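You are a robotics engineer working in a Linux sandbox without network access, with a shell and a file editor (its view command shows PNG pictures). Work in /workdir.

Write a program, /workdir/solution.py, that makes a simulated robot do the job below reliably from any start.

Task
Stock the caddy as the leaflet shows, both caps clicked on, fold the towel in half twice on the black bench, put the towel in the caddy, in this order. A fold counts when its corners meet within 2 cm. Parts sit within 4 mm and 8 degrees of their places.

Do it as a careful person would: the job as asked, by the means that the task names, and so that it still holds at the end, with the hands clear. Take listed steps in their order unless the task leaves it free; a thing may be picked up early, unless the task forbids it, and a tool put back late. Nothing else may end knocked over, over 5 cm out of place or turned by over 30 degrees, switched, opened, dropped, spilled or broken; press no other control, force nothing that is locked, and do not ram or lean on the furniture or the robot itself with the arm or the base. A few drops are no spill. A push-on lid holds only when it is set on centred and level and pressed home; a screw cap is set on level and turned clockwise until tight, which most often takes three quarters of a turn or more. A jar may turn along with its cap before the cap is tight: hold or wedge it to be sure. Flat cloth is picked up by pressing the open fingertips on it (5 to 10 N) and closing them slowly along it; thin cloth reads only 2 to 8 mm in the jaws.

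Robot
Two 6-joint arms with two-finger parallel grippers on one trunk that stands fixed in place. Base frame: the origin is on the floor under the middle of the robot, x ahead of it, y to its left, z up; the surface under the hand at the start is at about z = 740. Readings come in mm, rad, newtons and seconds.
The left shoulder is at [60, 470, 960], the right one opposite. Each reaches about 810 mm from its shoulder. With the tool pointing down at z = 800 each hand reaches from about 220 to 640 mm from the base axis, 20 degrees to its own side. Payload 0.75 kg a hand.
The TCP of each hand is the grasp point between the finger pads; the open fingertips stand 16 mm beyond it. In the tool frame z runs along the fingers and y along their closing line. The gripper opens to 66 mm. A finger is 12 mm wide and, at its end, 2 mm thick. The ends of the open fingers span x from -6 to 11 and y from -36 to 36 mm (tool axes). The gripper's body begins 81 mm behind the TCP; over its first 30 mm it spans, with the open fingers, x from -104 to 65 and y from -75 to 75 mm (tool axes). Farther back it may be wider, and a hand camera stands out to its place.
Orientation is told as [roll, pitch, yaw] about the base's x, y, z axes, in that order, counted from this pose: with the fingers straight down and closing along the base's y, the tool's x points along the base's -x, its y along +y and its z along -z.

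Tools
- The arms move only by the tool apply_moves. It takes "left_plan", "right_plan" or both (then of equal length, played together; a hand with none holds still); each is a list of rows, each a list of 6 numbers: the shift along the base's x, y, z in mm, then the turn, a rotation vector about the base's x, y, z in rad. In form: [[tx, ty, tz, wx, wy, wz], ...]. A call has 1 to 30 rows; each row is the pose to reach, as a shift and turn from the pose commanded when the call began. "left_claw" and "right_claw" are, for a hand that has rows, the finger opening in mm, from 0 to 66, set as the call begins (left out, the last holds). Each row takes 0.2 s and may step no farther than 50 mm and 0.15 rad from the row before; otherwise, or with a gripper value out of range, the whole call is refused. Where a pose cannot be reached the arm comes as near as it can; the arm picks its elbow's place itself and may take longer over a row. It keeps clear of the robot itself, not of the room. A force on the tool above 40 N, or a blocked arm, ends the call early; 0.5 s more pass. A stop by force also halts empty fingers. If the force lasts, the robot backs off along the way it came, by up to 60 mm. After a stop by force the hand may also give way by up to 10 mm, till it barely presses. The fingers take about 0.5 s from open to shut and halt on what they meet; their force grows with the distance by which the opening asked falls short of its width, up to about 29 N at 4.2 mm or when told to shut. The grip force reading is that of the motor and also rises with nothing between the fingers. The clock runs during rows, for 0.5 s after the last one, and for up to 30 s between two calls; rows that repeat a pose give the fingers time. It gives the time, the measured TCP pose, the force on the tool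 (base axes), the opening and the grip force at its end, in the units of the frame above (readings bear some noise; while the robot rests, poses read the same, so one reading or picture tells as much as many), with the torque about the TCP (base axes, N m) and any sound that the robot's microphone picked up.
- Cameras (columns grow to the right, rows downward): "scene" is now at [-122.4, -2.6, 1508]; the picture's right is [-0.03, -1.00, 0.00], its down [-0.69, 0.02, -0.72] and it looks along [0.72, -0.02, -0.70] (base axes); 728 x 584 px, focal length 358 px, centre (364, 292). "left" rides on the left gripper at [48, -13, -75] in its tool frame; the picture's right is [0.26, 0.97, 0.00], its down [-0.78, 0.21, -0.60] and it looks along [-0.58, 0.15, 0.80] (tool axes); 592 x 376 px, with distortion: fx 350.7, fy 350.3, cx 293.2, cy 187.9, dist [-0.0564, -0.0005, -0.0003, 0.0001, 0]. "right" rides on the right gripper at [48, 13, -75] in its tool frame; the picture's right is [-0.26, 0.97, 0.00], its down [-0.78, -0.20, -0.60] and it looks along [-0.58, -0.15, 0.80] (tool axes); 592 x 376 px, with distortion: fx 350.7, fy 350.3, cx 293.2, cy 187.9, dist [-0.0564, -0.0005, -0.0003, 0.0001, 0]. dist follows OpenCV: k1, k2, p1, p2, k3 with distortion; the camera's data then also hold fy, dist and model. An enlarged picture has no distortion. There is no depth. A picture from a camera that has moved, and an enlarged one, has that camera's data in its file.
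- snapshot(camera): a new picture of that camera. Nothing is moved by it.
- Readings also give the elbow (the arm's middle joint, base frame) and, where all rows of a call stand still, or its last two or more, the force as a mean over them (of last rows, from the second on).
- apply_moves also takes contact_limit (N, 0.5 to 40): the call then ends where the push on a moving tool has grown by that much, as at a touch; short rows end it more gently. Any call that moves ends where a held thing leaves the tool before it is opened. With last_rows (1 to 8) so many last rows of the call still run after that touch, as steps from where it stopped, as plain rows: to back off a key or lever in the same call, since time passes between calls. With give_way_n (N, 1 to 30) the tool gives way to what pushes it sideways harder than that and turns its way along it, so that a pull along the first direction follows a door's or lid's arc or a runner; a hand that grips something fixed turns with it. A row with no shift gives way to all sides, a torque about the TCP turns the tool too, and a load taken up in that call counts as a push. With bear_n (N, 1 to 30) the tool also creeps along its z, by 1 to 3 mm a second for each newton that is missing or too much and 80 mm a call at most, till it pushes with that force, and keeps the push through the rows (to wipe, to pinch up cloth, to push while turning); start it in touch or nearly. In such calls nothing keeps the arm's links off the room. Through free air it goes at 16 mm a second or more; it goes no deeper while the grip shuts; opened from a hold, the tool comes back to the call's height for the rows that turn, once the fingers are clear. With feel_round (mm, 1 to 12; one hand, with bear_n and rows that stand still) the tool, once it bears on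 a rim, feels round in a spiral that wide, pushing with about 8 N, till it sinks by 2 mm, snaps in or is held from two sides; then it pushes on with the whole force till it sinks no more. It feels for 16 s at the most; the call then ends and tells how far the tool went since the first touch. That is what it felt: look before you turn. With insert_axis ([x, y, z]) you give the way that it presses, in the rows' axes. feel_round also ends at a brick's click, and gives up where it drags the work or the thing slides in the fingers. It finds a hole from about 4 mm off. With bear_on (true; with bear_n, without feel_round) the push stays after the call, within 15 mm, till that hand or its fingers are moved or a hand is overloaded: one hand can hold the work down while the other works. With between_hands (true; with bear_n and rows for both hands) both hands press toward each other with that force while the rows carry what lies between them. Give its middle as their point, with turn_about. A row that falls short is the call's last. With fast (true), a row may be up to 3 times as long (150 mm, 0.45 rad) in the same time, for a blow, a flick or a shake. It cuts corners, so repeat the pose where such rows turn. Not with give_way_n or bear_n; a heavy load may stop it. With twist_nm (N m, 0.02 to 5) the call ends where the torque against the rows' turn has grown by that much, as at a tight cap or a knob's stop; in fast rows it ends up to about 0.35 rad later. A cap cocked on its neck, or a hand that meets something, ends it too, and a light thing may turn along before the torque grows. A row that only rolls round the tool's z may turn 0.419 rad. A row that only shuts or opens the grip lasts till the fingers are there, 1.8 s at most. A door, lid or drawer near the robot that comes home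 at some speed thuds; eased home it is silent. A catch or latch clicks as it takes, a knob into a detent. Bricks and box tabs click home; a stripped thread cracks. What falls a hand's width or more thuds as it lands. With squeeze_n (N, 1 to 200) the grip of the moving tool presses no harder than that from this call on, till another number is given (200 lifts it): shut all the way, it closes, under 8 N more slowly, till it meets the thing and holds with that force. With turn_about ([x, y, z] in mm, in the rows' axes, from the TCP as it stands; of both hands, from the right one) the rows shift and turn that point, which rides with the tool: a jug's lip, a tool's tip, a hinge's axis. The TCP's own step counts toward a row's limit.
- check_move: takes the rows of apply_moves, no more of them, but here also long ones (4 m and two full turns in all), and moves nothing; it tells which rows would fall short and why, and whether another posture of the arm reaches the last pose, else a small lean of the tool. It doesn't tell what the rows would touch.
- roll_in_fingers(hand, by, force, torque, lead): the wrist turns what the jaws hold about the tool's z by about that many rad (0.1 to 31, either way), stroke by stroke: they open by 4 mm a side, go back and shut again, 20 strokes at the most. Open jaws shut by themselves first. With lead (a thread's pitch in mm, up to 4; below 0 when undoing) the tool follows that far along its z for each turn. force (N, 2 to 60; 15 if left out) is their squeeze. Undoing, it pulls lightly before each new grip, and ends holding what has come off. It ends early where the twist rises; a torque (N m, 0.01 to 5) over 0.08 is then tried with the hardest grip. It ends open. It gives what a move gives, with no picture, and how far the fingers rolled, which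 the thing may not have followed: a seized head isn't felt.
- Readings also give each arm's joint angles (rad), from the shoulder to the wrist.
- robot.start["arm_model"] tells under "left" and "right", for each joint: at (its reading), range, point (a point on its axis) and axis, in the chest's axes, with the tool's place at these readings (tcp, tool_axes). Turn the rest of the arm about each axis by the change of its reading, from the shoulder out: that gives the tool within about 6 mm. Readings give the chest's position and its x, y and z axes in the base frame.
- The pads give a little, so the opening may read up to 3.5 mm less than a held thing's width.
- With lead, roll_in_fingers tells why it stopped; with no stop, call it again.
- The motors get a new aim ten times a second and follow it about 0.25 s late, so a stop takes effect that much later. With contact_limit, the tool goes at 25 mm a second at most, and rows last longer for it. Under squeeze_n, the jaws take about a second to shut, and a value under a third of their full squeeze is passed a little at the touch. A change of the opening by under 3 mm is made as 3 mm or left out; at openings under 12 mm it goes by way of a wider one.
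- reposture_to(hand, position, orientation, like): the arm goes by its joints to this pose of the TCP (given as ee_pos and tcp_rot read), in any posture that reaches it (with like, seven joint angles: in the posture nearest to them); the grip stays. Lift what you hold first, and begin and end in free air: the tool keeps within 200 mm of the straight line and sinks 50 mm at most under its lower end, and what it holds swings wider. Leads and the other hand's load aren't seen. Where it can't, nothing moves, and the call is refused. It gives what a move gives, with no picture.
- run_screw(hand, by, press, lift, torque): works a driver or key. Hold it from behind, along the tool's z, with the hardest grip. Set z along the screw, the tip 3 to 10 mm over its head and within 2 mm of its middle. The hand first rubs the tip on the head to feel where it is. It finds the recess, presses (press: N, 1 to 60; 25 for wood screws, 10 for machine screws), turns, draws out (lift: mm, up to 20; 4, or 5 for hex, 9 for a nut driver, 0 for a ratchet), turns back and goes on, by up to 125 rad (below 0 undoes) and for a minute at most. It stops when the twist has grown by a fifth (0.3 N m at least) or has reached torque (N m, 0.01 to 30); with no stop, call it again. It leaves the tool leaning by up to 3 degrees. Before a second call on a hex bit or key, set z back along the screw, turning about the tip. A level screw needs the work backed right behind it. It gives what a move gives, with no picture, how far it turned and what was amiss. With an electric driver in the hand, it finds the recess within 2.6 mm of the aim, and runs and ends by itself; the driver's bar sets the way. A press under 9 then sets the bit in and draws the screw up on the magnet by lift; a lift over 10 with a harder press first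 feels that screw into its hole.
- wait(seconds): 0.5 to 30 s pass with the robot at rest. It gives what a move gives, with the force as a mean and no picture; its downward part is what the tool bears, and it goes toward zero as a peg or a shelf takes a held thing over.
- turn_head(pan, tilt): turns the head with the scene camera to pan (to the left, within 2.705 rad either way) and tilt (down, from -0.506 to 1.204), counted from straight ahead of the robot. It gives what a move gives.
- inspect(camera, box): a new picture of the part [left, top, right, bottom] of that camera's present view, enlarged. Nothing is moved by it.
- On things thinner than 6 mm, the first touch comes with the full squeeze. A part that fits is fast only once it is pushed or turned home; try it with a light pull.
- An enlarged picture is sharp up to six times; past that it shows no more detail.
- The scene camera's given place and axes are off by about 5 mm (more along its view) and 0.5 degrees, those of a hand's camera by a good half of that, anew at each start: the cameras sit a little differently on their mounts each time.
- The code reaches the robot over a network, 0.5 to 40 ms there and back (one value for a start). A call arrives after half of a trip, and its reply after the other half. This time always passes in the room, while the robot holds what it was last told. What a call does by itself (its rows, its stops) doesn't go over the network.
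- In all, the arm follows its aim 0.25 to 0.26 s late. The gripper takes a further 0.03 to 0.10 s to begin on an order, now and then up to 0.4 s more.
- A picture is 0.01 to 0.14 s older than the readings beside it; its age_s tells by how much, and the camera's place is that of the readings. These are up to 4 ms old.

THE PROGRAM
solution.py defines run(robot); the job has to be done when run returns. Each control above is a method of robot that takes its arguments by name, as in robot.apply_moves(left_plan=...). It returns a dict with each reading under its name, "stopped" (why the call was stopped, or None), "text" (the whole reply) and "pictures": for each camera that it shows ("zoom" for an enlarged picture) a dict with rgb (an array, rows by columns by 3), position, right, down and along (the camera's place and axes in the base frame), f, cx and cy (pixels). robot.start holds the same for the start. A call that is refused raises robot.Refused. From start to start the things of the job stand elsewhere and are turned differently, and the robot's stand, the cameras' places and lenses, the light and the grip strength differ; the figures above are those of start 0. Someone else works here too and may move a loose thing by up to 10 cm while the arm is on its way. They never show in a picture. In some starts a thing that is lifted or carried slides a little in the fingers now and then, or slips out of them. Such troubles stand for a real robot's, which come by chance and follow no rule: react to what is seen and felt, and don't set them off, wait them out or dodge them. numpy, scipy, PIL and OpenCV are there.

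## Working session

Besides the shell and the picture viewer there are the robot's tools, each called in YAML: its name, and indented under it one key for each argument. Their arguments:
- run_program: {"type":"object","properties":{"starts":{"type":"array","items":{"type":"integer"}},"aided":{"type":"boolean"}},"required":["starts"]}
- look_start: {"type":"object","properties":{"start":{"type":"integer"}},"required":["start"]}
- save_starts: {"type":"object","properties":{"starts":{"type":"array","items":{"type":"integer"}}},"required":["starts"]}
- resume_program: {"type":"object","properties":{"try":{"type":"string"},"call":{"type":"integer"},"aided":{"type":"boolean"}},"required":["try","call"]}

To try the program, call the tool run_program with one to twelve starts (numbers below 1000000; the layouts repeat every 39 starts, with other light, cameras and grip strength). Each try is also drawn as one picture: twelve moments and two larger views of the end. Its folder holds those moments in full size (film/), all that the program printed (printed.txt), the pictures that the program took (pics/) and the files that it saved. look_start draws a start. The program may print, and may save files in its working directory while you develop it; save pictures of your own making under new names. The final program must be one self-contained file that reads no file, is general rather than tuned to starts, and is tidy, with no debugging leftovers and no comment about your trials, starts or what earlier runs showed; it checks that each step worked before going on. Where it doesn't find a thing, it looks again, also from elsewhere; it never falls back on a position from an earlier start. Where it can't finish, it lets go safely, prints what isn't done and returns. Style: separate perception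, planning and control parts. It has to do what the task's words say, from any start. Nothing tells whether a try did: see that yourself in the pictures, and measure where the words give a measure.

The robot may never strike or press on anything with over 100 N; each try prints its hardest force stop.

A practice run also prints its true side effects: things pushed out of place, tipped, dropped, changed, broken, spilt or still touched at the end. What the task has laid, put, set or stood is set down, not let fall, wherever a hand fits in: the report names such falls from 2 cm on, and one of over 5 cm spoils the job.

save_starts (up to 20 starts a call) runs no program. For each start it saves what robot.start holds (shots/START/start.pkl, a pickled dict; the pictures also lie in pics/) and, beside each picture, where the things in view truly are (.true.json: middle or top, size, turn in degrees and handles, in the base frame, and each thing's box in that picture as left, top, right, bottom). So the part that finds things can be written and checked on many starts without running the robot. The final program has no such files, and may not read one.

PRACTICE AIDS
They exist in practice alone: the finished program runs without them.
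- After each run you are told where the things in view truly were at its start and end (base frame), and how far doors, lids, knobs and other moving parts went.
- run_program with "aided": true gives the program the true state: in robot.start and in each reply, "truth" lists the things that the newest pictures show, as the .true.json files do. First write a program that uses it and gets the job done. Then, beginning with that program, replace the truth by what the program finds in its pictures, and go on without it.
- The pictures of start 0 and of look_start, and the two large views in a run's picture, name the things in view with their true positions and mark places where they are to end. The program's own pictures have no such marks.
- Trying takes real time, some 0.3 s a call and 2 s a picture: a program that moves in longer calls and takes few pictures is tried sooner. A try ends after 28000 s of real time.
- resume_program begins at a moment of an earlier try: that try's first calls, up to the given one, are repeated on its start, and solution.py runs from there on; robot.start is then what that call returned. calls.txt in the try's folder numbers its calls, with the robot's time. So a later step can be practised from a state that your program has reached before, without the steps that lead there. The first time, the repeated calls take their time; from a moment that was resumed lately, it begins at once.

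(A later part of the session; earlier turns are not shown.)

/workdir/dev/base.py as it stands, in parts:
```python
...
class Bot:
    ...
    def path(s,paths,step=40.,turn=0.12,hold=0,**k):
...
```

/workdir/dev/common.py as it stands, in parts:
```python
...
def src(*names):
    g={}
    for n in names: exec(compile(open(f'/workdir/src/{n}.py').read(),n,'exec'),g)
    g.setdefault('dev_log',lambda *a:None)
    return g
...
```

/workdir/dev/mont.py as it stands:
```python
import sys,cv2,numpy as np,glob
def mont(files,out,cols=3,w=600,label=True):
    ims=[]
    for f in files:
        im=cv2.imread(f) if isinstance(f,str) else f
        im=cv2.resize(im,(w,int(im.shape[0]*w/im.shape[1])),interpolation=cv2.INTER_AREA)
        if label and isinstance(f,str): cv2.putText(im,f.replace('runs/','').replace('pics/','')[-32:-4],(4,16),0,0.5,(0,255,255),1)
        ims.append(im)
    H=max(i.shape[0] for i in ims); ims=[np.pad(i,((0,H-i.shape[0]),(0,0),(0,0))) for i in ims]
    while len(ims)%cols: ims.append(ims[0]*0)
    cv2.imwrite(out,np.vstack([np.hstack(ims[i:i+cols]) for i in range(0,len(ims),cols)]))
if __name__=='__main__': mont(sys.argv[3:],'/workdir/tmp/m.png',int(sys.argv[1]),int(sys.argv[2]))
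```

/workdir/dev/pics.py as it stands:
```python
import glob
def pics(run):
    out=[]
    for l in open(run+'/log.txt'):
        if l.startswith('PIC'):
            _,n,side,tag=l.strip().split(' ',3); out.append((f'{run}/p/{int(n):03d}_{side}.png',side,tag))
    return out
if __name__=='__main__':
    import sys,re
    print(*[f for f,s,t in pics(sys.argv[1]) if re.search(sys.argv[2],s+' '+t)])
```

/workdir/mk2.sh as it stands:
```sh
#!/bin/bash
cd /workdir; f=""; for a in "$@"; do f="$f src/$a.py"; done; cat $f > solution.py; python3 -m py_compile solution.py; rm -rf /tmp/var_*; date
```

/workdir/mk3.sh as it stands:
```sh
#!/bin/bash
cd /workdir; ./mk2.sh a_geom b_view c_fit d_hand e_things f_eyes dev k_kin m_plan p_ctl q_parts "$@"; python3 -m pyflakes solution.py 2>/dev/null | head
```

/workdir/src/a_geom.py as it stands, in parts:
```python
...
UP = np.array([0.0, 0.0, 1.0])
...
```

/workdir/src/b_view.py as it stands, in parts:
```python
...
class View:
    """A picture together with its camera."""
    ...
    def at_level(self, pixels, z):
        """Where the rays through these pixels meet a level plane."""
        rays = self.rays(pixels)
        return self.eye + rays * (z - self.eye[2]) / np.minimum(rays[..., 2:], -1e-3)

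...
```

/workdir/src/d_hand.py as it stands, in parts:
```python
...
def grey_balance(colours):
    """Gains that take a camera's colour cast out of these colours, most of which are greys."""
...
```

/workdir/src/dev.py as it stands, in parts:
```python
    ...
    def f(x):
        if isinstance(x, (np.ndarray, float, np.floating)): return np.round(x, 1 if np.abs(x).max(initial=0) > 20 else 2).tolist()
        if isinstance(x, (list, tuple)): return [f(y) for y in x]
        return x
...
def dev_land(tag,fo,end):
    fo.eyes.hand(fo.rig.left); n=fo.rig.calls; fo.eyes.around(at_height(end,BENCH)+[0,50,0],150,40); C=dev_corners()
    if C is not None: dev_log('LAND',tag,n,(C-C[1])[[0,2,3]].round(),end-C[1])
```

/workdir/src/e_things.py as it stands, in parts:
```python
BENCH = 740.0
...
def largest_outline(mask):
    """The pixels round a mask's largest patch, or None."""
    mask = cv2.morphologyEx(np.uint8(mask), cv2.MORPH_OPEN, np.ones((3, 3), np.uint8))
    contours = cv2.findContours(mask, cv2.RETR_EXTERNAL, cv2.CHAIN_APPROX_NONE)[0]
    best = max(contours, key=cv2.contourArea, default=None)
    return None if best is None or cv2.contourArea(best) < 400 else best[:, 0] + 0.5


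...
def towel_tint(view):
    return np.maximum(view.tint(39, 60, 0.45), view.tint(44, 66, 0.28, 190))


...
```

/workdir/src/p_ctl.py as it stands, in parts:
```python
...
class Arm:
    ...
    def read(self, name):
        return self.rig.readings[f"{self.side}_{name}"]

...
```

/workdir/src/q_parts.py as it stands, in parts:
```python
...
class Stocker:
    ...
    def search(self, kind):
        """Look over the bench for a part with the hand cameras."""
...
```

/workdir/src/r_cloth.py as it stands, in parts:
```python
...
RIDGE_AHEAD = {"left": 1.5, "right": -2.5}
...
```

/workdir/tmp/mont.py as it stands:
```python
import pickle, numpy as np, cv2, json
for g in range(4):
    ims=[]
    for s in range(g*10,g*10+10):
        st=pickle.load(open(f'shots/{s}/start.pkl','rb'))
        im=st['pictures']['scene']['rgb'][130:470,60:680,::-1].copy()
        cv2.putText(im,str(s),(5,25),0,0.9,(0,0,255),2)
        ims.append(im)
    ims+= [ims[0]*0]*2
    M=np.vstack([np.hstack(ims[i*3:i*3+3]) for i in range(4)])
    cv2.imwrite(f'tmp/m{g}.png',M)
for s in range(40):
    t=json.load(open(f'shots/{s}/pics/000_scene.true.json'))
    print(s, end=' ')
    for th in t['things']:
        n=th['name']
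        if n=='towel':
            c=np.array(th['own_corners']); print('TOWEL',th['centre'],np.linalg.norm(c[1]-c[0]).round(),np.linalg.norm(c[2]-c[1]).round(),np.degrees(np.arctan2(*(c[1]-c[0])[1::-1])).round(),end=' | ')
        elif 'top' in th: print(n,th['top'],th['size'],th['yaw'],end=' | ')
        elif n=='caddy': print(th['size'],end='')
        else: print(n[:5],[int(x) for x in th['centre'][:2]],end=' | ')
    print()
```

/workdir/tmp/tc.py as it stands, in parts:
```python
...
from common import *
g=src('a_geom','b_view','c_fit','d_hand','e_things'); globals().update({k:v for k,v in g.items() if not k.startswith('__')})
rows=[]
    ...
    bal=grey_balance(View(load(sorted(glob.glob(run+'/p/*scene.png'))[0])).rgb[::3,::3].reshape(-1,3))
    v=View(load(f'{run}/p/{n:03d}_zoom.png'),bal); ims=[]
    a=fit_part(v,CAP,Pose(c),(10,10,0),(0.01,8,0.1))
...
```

```bash
cd /workdir && r=runs/097_start4008; python3 dev/mont.py 3 560 $r/p/425_left.png $r/p/446_zoom.png $r/film/11_*.png; python3 - <<'P'
import cv2
im=cv2.imread('/workdir/runs/097_start4008/film.png'); m=cv2.imread('/workdir/tmp/m.png')
b=im[600:]; b=cv2.resize(b,(m.shape[1],int(b.shape[0]*m.shape[1]/b.shape[1])))
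import numpy as np; cv2.imwrite('/workdir/tmp/m.png',np.vstack([m,b]))
P
```

```text
(no output)
```

View /workdir/tmp/m.png

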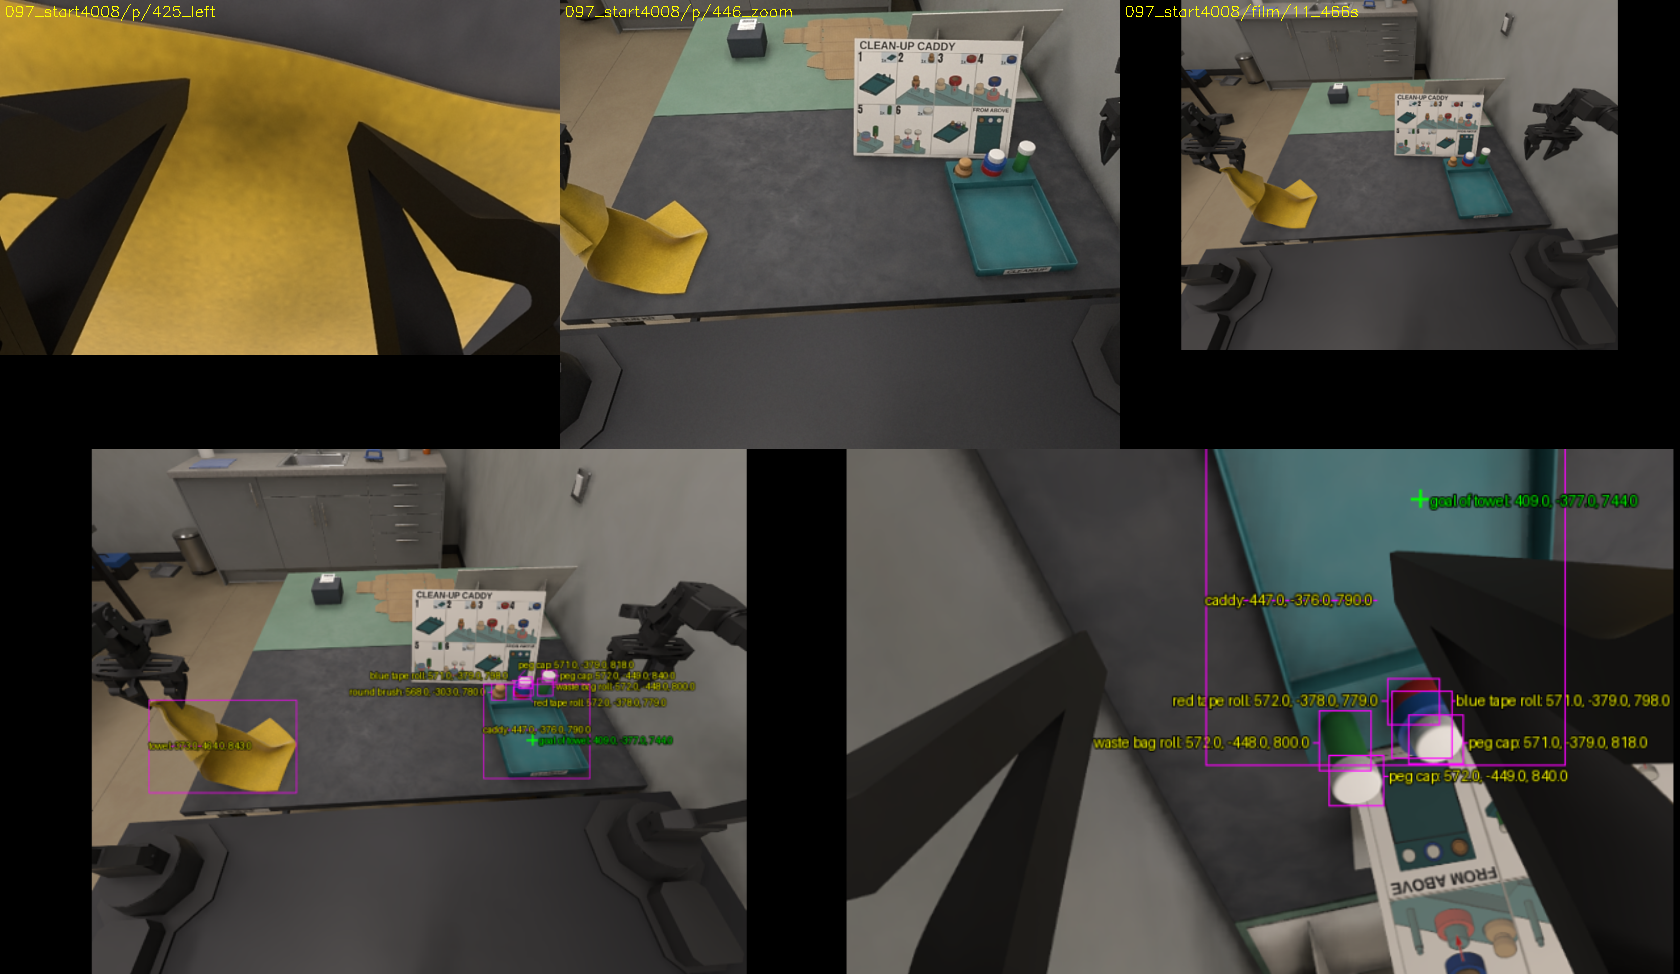

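```bash
cd /workdir && cat > dev/hook.py <<'P'
import sys,re,glob,ast,numpy as np
np.set_printoptions(linewidth=200,suppress=True,precision=2)
rows=[]
def arms(x):
    return {m[1]:(np.array(ast.literal_eval(m[2])),np.array(ast.literal_eval(m[3])),float(m[4])) for m in re.finditer(r'([LR]) (\[.*?\]) F (\[.*?\]) op ([\d.]+)',x)}
for r in sorted(glob.glob('/workdir/runs/*_start*')):
    n=int(r.split('/')[-1][:3])
    if n<int(sys.argv[1]): continue
    try: L=open(r+'/log.txt').read().split('\n')
    except: continue
    for i,l in enumerate(L):
        if l.startswith('pressed') and l.count('[')==2:
            st=[np.array(ast.literal_eval(x)) for x in re.findall(r'\[.*?\]',l)]
            pre=[x for x in L[max(0,i-4):i] if x.startswith(' #')][-2:]; post=[x for x in L[i+1:i+6] if x.startswith(' #')][:3]
            if len(pre)<2 or len(post)<3: continue
            b=re.search(r"'bear_n': ([\d.]+)",pre[1])
            A=[arms(x) for x in pre+post]
            if not b or not all(len(a)==2 for a in A): continue
            for k,s in zip('LR',st):
                rows.append(dict(r=r.split('/')[-1].replace('start',''),k=k,bear=float(b[1]),sz=s[2],F0=A[0][k][1][2],dz=A[1][k][0][2]-A[0][k][0][2],F1=A[1][k][1][2],dz2=A[3][k][0][2]-A[1][k][0][2],op1=A[2][k][2],op2=A[3][k][2],op3=A[4][k][2],x=A[0][k][0][0],call=pre[0].split()[1]))
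if __name__=='__main__':
    for b in sorted({d['bear'] for d in rows}):
        R=[d for d in rows if d['bear']==b]; op=np.array([d['op3'] for d in R])
        print(b,len(R),np.histogram(op,[-1,1.5,3.3,4.5,5.5,6.5,7.5,9.5,99])[0])
    R=[d for d in rows if d['bear']==3]
    for k in 'LR':
        for key in('sz','F0','dz','F1','dz2'): v=np.array([d[key] for d in R if d['k']==k]); print(k,key,np.percentile(v,[2,25,50,75,98]).round(1),end=' | ')
        print()
    for d in rows:
        if d['op3']>7.5 or d['op3']<3.3 or d['op2']>9.5: print(*[round(v,1) if isinstance(v,float) else v for v in d.values()])
P
python3 dev/hook.py 62
```

```text
3.0 208 [  4   2 144  28  27   2   0   1]
3.5 170 [  1   0 120  23  24   1   1   0]
6.0 8 [0 0 4 3 0 1 0 0]
6.5 2 [0 0 2 0 0 0 0 0]
L sz [-5.3 -3.8 -3.4 -2.5 -0.7] | L F0 [2.2 2.8 3.1 4.1 7.9] | L dz [-6.3 -3.5 -2.  -1.   0. ] | L F1 [5.4 6.9 7.6 8.2 9.3] | L dz2 [-1.4 -0.7 -0.4 -0.2  0.3] | 
R sz [-4.5 -3.9 -3.2 -2.8 -2.2] | R F0 [1.9 2.7 2.9 3.3 3.8] | R dz [-4.6 -3.8 -3.  -2.3 -1.4] | R F1 [6.6 7.7 8.2 8.6 9.5] | R dz2 [-1.  -0.4 -0.1  0.1  0.4] | 
070_21 L 3.5 -2.7 3.6 -1.9 10.1 1.0 14.0 9.4 8.3 430.2 396
072_48 L 3.5 -3.5 3.3 -4.2 8.6 2.9 0.0 0.0 0.0 442.6 40
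077_2001 L 3.0 -2.3 9.4 0.2 6.1 -2.1 0.0 0.0 0.0 512.6 446
077_2019 R 3.0 -3.5 3.1 -4.3 8.1 3.1 13.8 10.5 3.9 404.4 439
079_2030 L 3.0 -3.4 5.5 -0.4 6.6 -0.5 4.5 3.5 3.2 433.0 368
082_1 L 3.0 -3.1 2.9 -2.3 8.1 2.5 2.7 2.7 2.4 418.9 44
084_3 L 3.0 -3.6 3.9 -1.4 8.1 -1.1 0.0 0.0 0.0 380.2 390
084_3006 L 3.0 -3.4 2.8 -1.7 8.7 -1.3 0.4 0.4 0.0 379.8 395
097_4007 L 3.0 -4.2 4.5 -0.4 6.7 -2.1 0.0 0.0 0.0 534.1 485
097_4008 L 3.0 -1.5 8.1 0.1 5.5 0.0 14.3 13.2 13.2 396.7 430
```

```bash
cd /workdir && for n in 081 082 083 084; do echo "run $n"; grep -h "^STOWING" -A1 runs/$(ls runs | grep ^$n | head -1)/solution.py | head -2 | cut -c1-140; done; cat > dev/st.py <<'P'
import sys,re,glob,ast,numpy as np
np.set_printoptions(linewidth=200,suppress=True,precision=2)
def load(runs):
    rows=[]
    for r in sorted(sum([glob.glob(f'/workdir/runs/{n}_*') for n in runs],[])):
        try: L=open(r+'/log.txt').read().split('\n')
        except: continue
        d=dict(r=r.split('/')[-1].replace('start',''),L=L)
        for i,l in enumerate(L):
            if l.startswith('RES F1'): d['F1']=np.array([ast.literal_eval(x) for x in re.findall(r'\[.*?\]',l)]); d['iF1']=i
            m=re.match(r'RES ([2W3]) (\d+) (.*)',l)
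            if m: d[m[1]]=np.array(ast.literal_eval(m[3])); d['s'+m[1]]=int(m[2]); d['i'+m[1]]=i
            if l.startswith('VARIANT'): d['v']=int(l.split()[1])
        rows.append(d)
    return rows
if __name__=='__main__':
    for d in sorted([d for d in load(sys.argv[1:]) if '3' in d and 'W' in d and d['s2']<27],key=lambda d:d['W'][0,1]):
        S=d['L'][d['iW']:d['i3']]; op=[l.split()[-1] for l in S if l.startswith('RES op')]; pr=[l[8:] for l in S if l.startswith('pressed')]
        print(f"{d['r']:9s} v{d.get('v')}",d['s2'],d['sW'],d['s3'],'2',d['2'].ravel().astype(int),'W-2',(d['W']-d['2']).ravel().astype(int),'3-W',(d['3']-d['W']).ravel().astype(int),op[-1],pr[-1])
P
python3 dev/st.py 084 097
```

```text
run 081
STOWING = [(-170, 118, 0.49), (-80, 118, 0.84), (10, 118, 0.84), (58, 55, 0.79), (70, 30, 0.52)]

run 082
STOWING = [(-170, 118, 0.49), (-80, 118, 0.84), (10, 118, 0.84), (58, 55, 0.79), (70, 30, 0.52)]

run 083
STOWING = [[(-170, 118, 0.49)], [(-80, 118, 0.84), (10, 118, 0.84)], [(58, 55, 0.79), (70, 30, 0.52)],
           [(0, 110, 0.84)], [(36, 70, 0.84), (50, 30, 0.52)]]
run 084
STOWING = [[(-170, 118, 0.49)], [(-80, 118, 0.84), (10, 118, 0.84)], [(58, 55, 0.79), (70, 30, 0.52)],
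           [(0, 110, 0.84)], [(36, 70, 0.84), (50, 30, 0.52)]]
097_4004  v0 21 21 20 2 [  2  -8   4 -14   8 -19] W-2 [ 2  2 -4 -1 -4 -2] 3-W [ 3 -7  6  1  9  6] 8.9 [-0.03, 0.3, -3.86]
097_4002  v0 20 20 19 2 [  0  -6   6 -11   6 -19] W-2 [ 3  3 -3 -2 -3 -1] 3-W [ 0 -7  2  3  6  3] 8.6 [-0.49, 0.16, -6.16]
084_1     v0 17 16 17 2 [  0  -5   3 -12   5 -16] W-2 [ 3  3 -2  0 -1  0] 3-W [-1 -8  2  0  5  1] 8.4 [-0.61, 0.25, -8.56]
097_4020  v0 14 14 14 2 [ -1  -3   4  -9   4 -13] W-2 [ 3  2 -1  0  0  0] 3-W [ 2 -5  2  0  5  2] 8.2 [-0.44, -0.35, -8.36]
097_4009  v0 14 13 17 2 [ -5  -4   0 -12   0 -14] W-2 [ 4  4 -3  1  0  1] 3-W [ 3  5  6 -1  5  6] 8.6 [0.59, 1.06, -8.96]
084_23    v0 12 13 20 2 [ -4  -2   1  -9   2 -12] W-2 [ 3  3 -2 -1 -1  0] 3-W [ 5 10  6  1  8 12] 8.8 [-0.07, -0.61, -9.76]
097_4010  v0 15 16 20 2 [ -6  -3   5 -13   2 -13] W-2 [ 4  4 -3 -1 -1  0] 3-W [ 4  3  3 -2  5  7] 8.9 [0.2, -0.17, -8.56]
084_29    v0 14 14 13 2 [ -1  -1   3 -11   4 -13] W-2 [ 5  3 -1  0  0  1] 3-W [ 0 -2  3 -1  4  4] 9.1 [2.43, 0.88, -6.46]
084_3005  v0 16 16 13 2 [ -3  -2   4 -13   4 -15] W-2 [ 4  4 -2  0 -1  1] 3-W [ 0 -4  5  2  7  7] 9.4 [0.5, -0.56, -8.66]
084_6     v0 13 14 14 2 [ -2  -1   2 -11   4 -12] W-2 [ 5  3 -2  0  0  0] 3-W [1 1 4 0 5 7] 10.4 [1.4, -0.09, -8.76]
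097_4001  v0 15 15 12 2 [ -7  -3   0 -13  -1 -15] W-2 [ 4  5 -3  1 -2  2] 3-W [ 2  3  6  6  6 10] 8.8 [0.97, -0.37, -9.46]
097_4005  v0 13 14 15 2 [ -3  -1   3 -11   2 -13] W-2 [ 3  3 -3 -1 -1  1] 3-W [2 5 4 4 4 9] 8.9 [2.31, 0.68, -10.56]
084_36    v0 16 19 14 2 [  8   1   3 -12   9 -13] W-2 [ 3  2 -3  0 -1  0] 3-W [-2 -1  5  1  4  6] 11.0 [1.66, 0.61, -6.76]
097_4003  v0 11 15 16 2 [  2   1   1 -10   3 -10] W-2 [ 5  2 -1  0  2  1] 3-W [-2  5  3  2  2  6] 9.0 [-0.59, 0.25, -9.26]
097_4006  v0 12 14 17 2 [ -3  -1   4 -11   4 -11] W-2 [ 4  4 -2  0  0  1] 3-W [ 1  3 -2  0  1  5] 9.1 [-0.42, -0.91, -11.06]
097_4007  v0 15 16 13 2 [ 10   1  11 -10   6  -7] W-2 [ 3  2  0 -1  1  0] 3-W [-3  1  0  4 -1  2] 9.0 [-0.63, 0.43, -6.56]
084_32    v0 15 15 15 2 [ -3   2   6 -10   3 -10] W-2 [ 6  3 -1  0  1  0] 3-W [-3  0  1  1  2  7] 8.8 [0.26, 1.86, -8.46]
084_18    v0 14 16 17 2 [ -3   2   2 -11   3 -10] W-2 [ 6  4 -2  1  1  1] 3-W [2 3 4 2 6 8] 9.0 [-0.62, -1.83, -13.16]
084_12    v0 15 17 14 2 [ 5  5  1 -9  1 -8] W-2 [ 4  2 -1  1  0  2] 3-W [-3  1  2  3  1  6] 9.7 [1.07, 2.29, -11.06]
097_4000  v0 13 16 17 2 [  0   3   3 -10   2 -10] W-2 [6 4 0 1 2 1] 3-W [-1  1  4  0  4  5] 10.8 [0.81, -0.2, -8.16]
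```

```bash
cd /workdir && python3 - <<'P'
import sys; sys.path.insert(0,'dev'); from st import *
R=[d for d in load(['068','069','070','071','072','073','075','076','077','078','079','081','082','083','084','097']) if 'F1' in d and abs(d['F1']).max()<22]
F=np.array([d['F1'].ravel() for d in R]); print(len(R),F.mean(0),F.std(0))
u=F[:,0]-F[:,2]; m=(F[:,0]+F[:,2])/2; y=(F[:,1]+F[:,3])/2; dy=F[:,1]-F[:,3]
X=np.c_[np.ones(len(u)),u,m]
for n,t in(('y',y),('dy',dy)):
    c=np.linalg.lstsq(X,t,rcond=None)[0]; print(n,c,'sd',t.std(),(t-X@c).std())
print('u',u.mean(),u.std(),'m',m.mean(),m.std())
for a,b in((-20,-4),(-4,0),(0,4),(4,8),(8,20)):
    s=(u>=a)&(u<b); print(a,b,s.sum(),y[s].mean().round(1),y[s].std().round(1))
P
```

```text
120 [  6.42 -12.41   1.52 -11.17] [3.13 1.98 2.64 1.79]
y [-9.8  -0.15 -0.31] sd 1.7328474879996412 1.4378644063772723
dy [-0.85 -0.12  0.05] sd 1.488824107214221 1.4197941782353922
u 4.891666666666667 3.7942848103723343 m 3.970833333333333 2.186412428055502
-20 -4 3 -10.0 0.7
-4 0 8 -10.6 1.0
0 4 24 -11.2 1.5
4 8 59 -12.0 1.8
8 20 26 -12.4 1.5
```

```bash
cd /workdir && python3 - <<'P'
import sys; sys.path.insert(0,'dev'); from st import *
F=[]
for d in sorted([d for d in load(['097']) if '2' in d],key=lambda d:d['2'][0,1]):
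    La=[l for l in d['L'] if l.startswith('LAND')]
    print(d['r'][4:],d['2'].ravel().astype(int),*[re.sub(r'\.0\b|,','',l[5:]) for l in La[-1:]],re.sub(r'\.0\b|,','',La[-2][11:]).split(']]')[0])
    n=int(La[-1].split()[2]); F+=[f"runs/097_start{d['r'][4:]}/p/{n:03d}_left.png",f"runs/097_start{d['r'][4:]}/p/{n+1:03d}_zoom.png"]
open('tmp/f.txt','w').write(' '.join(F[:4]+F[8:12]+F[-4:]))
P
python3 dev/mont.py 4 460 $(cat tmp/f.txt)
```

```text
4004 [  2  -8   4 -14   8 -19] b 438 [[-12 71 23] [3 -15 2] [4 29 68]] [-59.4 44.1 27] [[-14 78 47] [4 -15 2] [9 45 87
4002 [  0  -6   6 -11   6 -19] b 484 [[-13 76 24] [6 -11 4] [5 41 72]] [-56.8 53.1 27] [[-17 80 46] [6 -11 4] [5 46 91
4009 [ -5  -4   0 -12   0 -14] b 440 [[-22 84 23] [0 -12 4] [-7 36 71]] [-61.2 53.4 27] [[-26 88 45] [0 -12 4] [-1 54 90
4001 [ -7  -3   0 -13  -1 -15] b 481 [[-22 81 26] [0 -13 4] [-10 40 72]] [-61.4 61.9 27] [[-27 86 50] [0 -13 4] [-5 58 89
4010 [ -6  -3   5 -13   2 -13] b 428 [[-16 85 29] [5 -13 3] [0 43 73]] [-54.5 56.9 27] [[-22 89 51] [5 -13 3] [4 57 90
4020 [ -1  -3   4  -9   4 -13] b 471 [[-10 83 23] [4 -9 5] [-2 34 72]] [-60.1 48.6 27] [[-14 89 49] [4 -9 5] [5 49 95
4005 [ -3  -1   3 -11   2 -13] b 429 [[-18 83 22] [3 -11 4] [-7 34 69]] [-61 56.1 27] [[-23 88 46] [3 -11 4] [2 55 89
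4006 [ -3  -1   4 -11   4 -11] b 440 [[-10 85 29] [4 -11 4] [-4 45 72]] [-60.2 54.9 27] [[-14 88 50] [4 -11 4] [-1 60 90
4003 [  2   1   1 -10   3 -10] b 485 [[-7 89 24] [1 -10 5] [1 56 68]] [-59.9 56.8 27] [[-10 95 50] [1 -10 5] [5 63 87
4007 [ 10   1  11 -10   6  -7] b 573 [[13 78 38] [11 -10 5] [11 42 66]] [-49.7 51.3 27] [[9 83 62] [11 -10 5] [14 52 87
4000 [  0   3   3 -10   2 -10] b 439 [[-12 85 27] [3 -10 5] [1 40 69]] [-57.2 55.5 27] [[-17 89 52] [3 -10 5] [4 53 90
```

View /workdir/tmp/m.png

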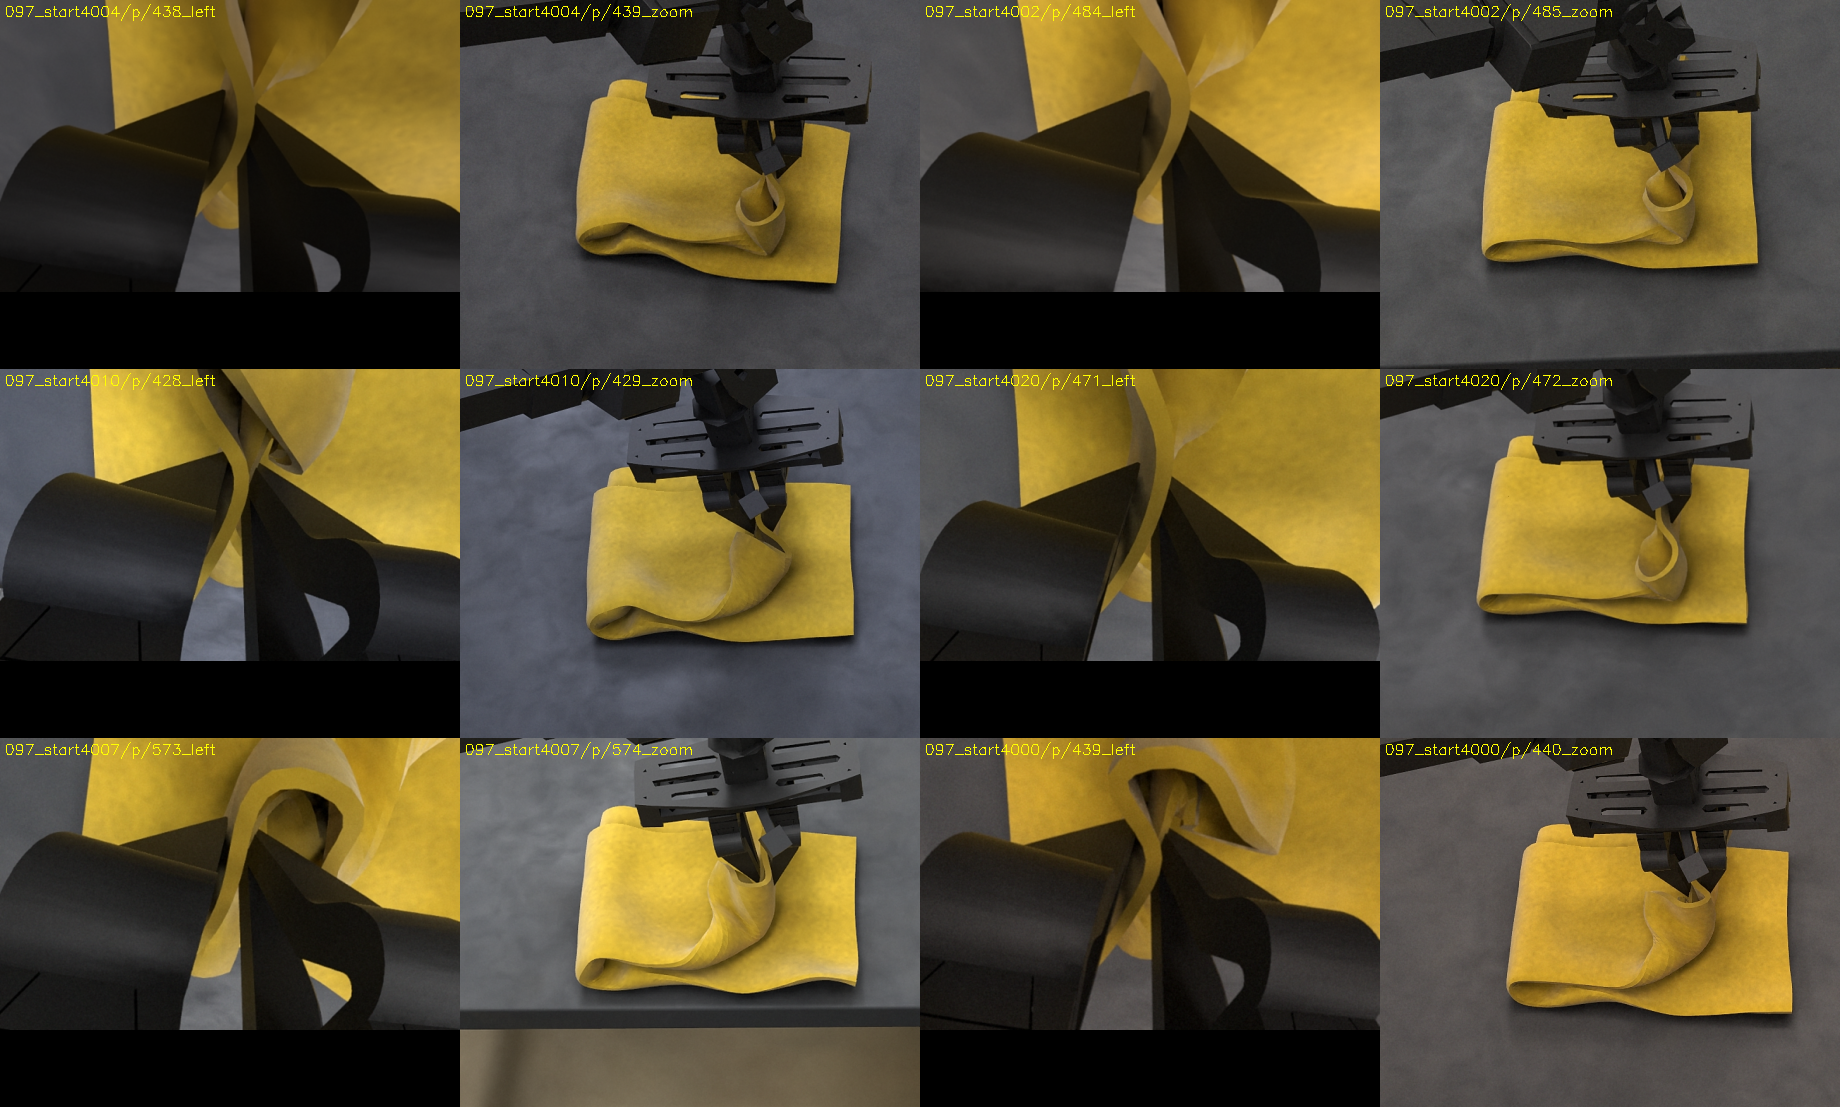

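```bash
cd /workdir && cat dev/common.py | head -50
```

```text
import sys,json,glob,re,pickle,time
sys.path.insert(0,'/workdir/dev')
from mont import mont
from pics import pics
import numpy as np,cv2
np.set_printoptions(precision=2,suppress=True,linewidth=200)
def src(*names):
    g={}
    for n in names: exec(compile(open(f'/workdir/src/{n}.py').read(),n,'exec'),g)
    g.setdefault('dev_log',lambda *a:None)
    return g
def load(f):
    d=json.load(open(f[:-4]+'.json')); d['rgb']=cv2.imread(f)[:,:,::-1].copy(); return d
def dots(v,P,im=None,col=(0,255,255),sc=2,px=False):
    if im is None: im=cv2.resize(np.clip(v.rgb[:,:,::-1]*1.3,0,255).astype(np.uint8),None,fx=sc,fy=sc,interpolation=cv2.INTER_CUBIC)
    for u in (P if px else v.project(P)):
        if abs(u).max()<3000: cv2.circle(im,(int((u[0]*sc-.5)*16),int((u[1]*sc-.5)*16)),24,col,-1,cv2.LINE_AA,4)
    return im
def toolpose(g,d,s=None):
    s=s or d['camera']; rd=d['readings']; return g['Pose'](rd[s+'_ee_pos'],g['Rotation'].from_euler('xyz',rd[s+'_tcp_rot']).as_matrix()@g['TOOL_DOWN']),rd[s+'_opening']
_cal={}
def hview(g,f):
    run=f.split('/p/')[0]; d=load(f); s=d['camera']; st=int(run.split('start')[1].split('_')[0])
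    if (run,s) not in _cal:
        try: S=pickle.load(open(f'/workdir/shots/{st}/start.pkl','rb')); bal=g['grey_balance'](S['pictures'][s])
        except Exception: bal=g['grey_balance'](d)
        m=None
        if s!='scene':
            for f2,side,tag in pics(run):
                if side==s and m is None: d2=load(f2); m=g['find_mount'](g['View'](d2),*toolpose(g,d2))
        _cal[run,s]=bal,m
    bal,m=_cal[run,s]; v=g['View'](d,bal)
    if s!='scene':
        T,op=toolpose(g,d); fix=T@m.inverse()@T.inverse(); v.eye,v.axes=fix(v.eye),fix.axes@v.axes; g['hide_fingers'](v,T,op); v.tool=T
    v.d=d; v.file=f
    return v
```

```bash
cd /workdir && cat > dev/land.py <<'P'
import sys; sys.path.insert(0,'/workdir/dev')
from common import *
import st
g=src('a_geom','b_view','c_fit','d_hand','e_things'); globals().update({k:g[k] for k in 'View Towel vec norm unit UP BENCH towel_tint largest_outline grey_balance'.split()})
def view(run,n):
    bal=grey_balance(View(load(sorted(glob.glob(run+'/p/*_scene.png'))[0])).rgb[::3,::3].reshape(-1,3))
    return View(load(f'{run}/p/{n:03d}_zoom.png'),bal)
def measure(v):
    px=largest_outline(towel_tint(v)>0.5)
    hi,lo=v.at_level(px,BENCH+14),v.at_level(px,BENCH+10)
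    x0=np.percentile(lo[:,0],3); out=[]
    for a in (25,55,85):
        s=np.abs(hi[:,0]-x0-a)<12; t=np.abs(lo[:,0]-x0-a)<12
        out.append(np.percentile(hi[s,1],80)-np.percentile(lo[t,1],15))
    return np.array(out)
if __name__=='__main__':
    X=[];Y=[]
    for d in sorted([d for d in st.load(sys.argv[1:]) if '2' in d],key=lambda d:d['2'][0,1]):
        run='/workdir/runs/'+d['r'].replace('_','_start'); La=[l for l in d['L'] if l.startswith('LAND')]
        ms=[measure(view(run,int(l.split()[2])+1)) for l in La[-2:]]
        n=int([l for l in d['L'] if l.startswith('PIC2')][-1].split()[1]); ms.append(measure(view(run,n)))
        print(d['r'],d['2'].ravel().astype(int),*[m.round(1) for m in ms]); X.append(np.ravel(ms)); Y.append(d['2'][0,1])
    X=np.array(X);Y=np.array(Y); print('r',np.array([np.corrcoef(x,Y)[0,1] for x in X.T]),'sd',X.std(0),Y.std())
P
python3 dev/land.py 097
```

```text
097_4004 [  2  -8   4 -14   8 -19] [197.8 203.4 205.3] [195.5 201.6 203.8] [195.3 201.9 204.1]
097_4002 [  0  -6   6 -11   6 -19] [201.4 203.  203.7] [200.7 202.   76.1] [200.7 202.5 203.1]
097_4009 [ -5  -4   0 -12   0 -14] [199.5 202.5 203. ] [198.8 201.9 202.8] [198.9 202.3 202.9]
097_4001 [ -7  -3   0 -13  -1 -15] [202.  202.7 203.4] [200.1 201.2 202.6] [200.9 202.1 202.7]
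097_4010 [ -6  -3   5 -13   2 -13] [192.1 200.2 202.5] [192.4 200.2 202.5] [187.3 199.9 202.2]
097_4020 [ -1  -3   4  -9   4 -13] [191.1 196.  198.1] [187.5 195.7 197.7] [190.5 195.7 197.3]
097_4005 [ -3  -1   3 -11   2 -13] [202.2 203.  202.8] [201.2 202.3 202.1] [201.3 202.4 202.6]
097_4006 [ -3  -1   4 -11   4 -11] [199.1 201.7 202.4] [198.8 201.5 202.1] [198.8 201.6 202. ]
097_4003 [  2   1   1 -10   3 -10] [201.6 199.8 199.1] [200.3 198.9 199. ] [200.1 198.7 198.5]
097_4007 [ 10   1  11 -10   6  -7] [201.8 201.4 203.1] [201.5 201.6 203. ] [201.7 201.2 203.1]
097_4000 [  0   3   3 -10   2 -10] [204.3 202.7 203.2] [203.8 202.7 203.1] [203.9 202.6 203. ]
r [ 0.4  -0.16 -0.37  0.44  0.04  0.38  0.43 -0.07 -0.24] sd [ 4.02  2.07  1.96  4.48  1.92 36.19  4.86  2.05  1.97] 3.0694441847516605
```

```bash
cd /workdir
python3 - <<'P'
import sys; sys.path.insert(0,'dev'); from ed import Ed
with Ed('dev') as e:
    e.rep("        if '.' in k: setattr","        if k=='G': globals().update(x)\n        if '.' in k: setattr")
with Ed('r_cloth') as e:
    e.rep("        dev_land('a', self, end)  # dev\n","")
    e.rep("        dev_land('b', self, end)  # dev\n","")
    e.rep("(stray @ ahead + 1.5) * ahead","(stray @ ahead + END_AHEAD) * ahead")
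    e.rep("(way.reach + 7.5) * left","(way.reach + END_SHORT) * left")
    e.rep('RIDGE_AHEAD = {','END_AHEAD, END_SHORT = 1.5, 7.5\nRIDGE_AHEAD = {')
P
cat > src/x_v.py <<'P'
B={}
VARS=[dict(G=dict(RIDGE_AHEAD={'left':4.5,'right':-3.5})),dict(G=dict(RIDGE_AHEAD={'left':6.5,'right':-5}))]
P
rm -rf /tmp/var_k; ./mk3.sh r_cloth x_v s_job x_k
```

```text
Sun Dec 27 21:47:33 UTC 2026
```

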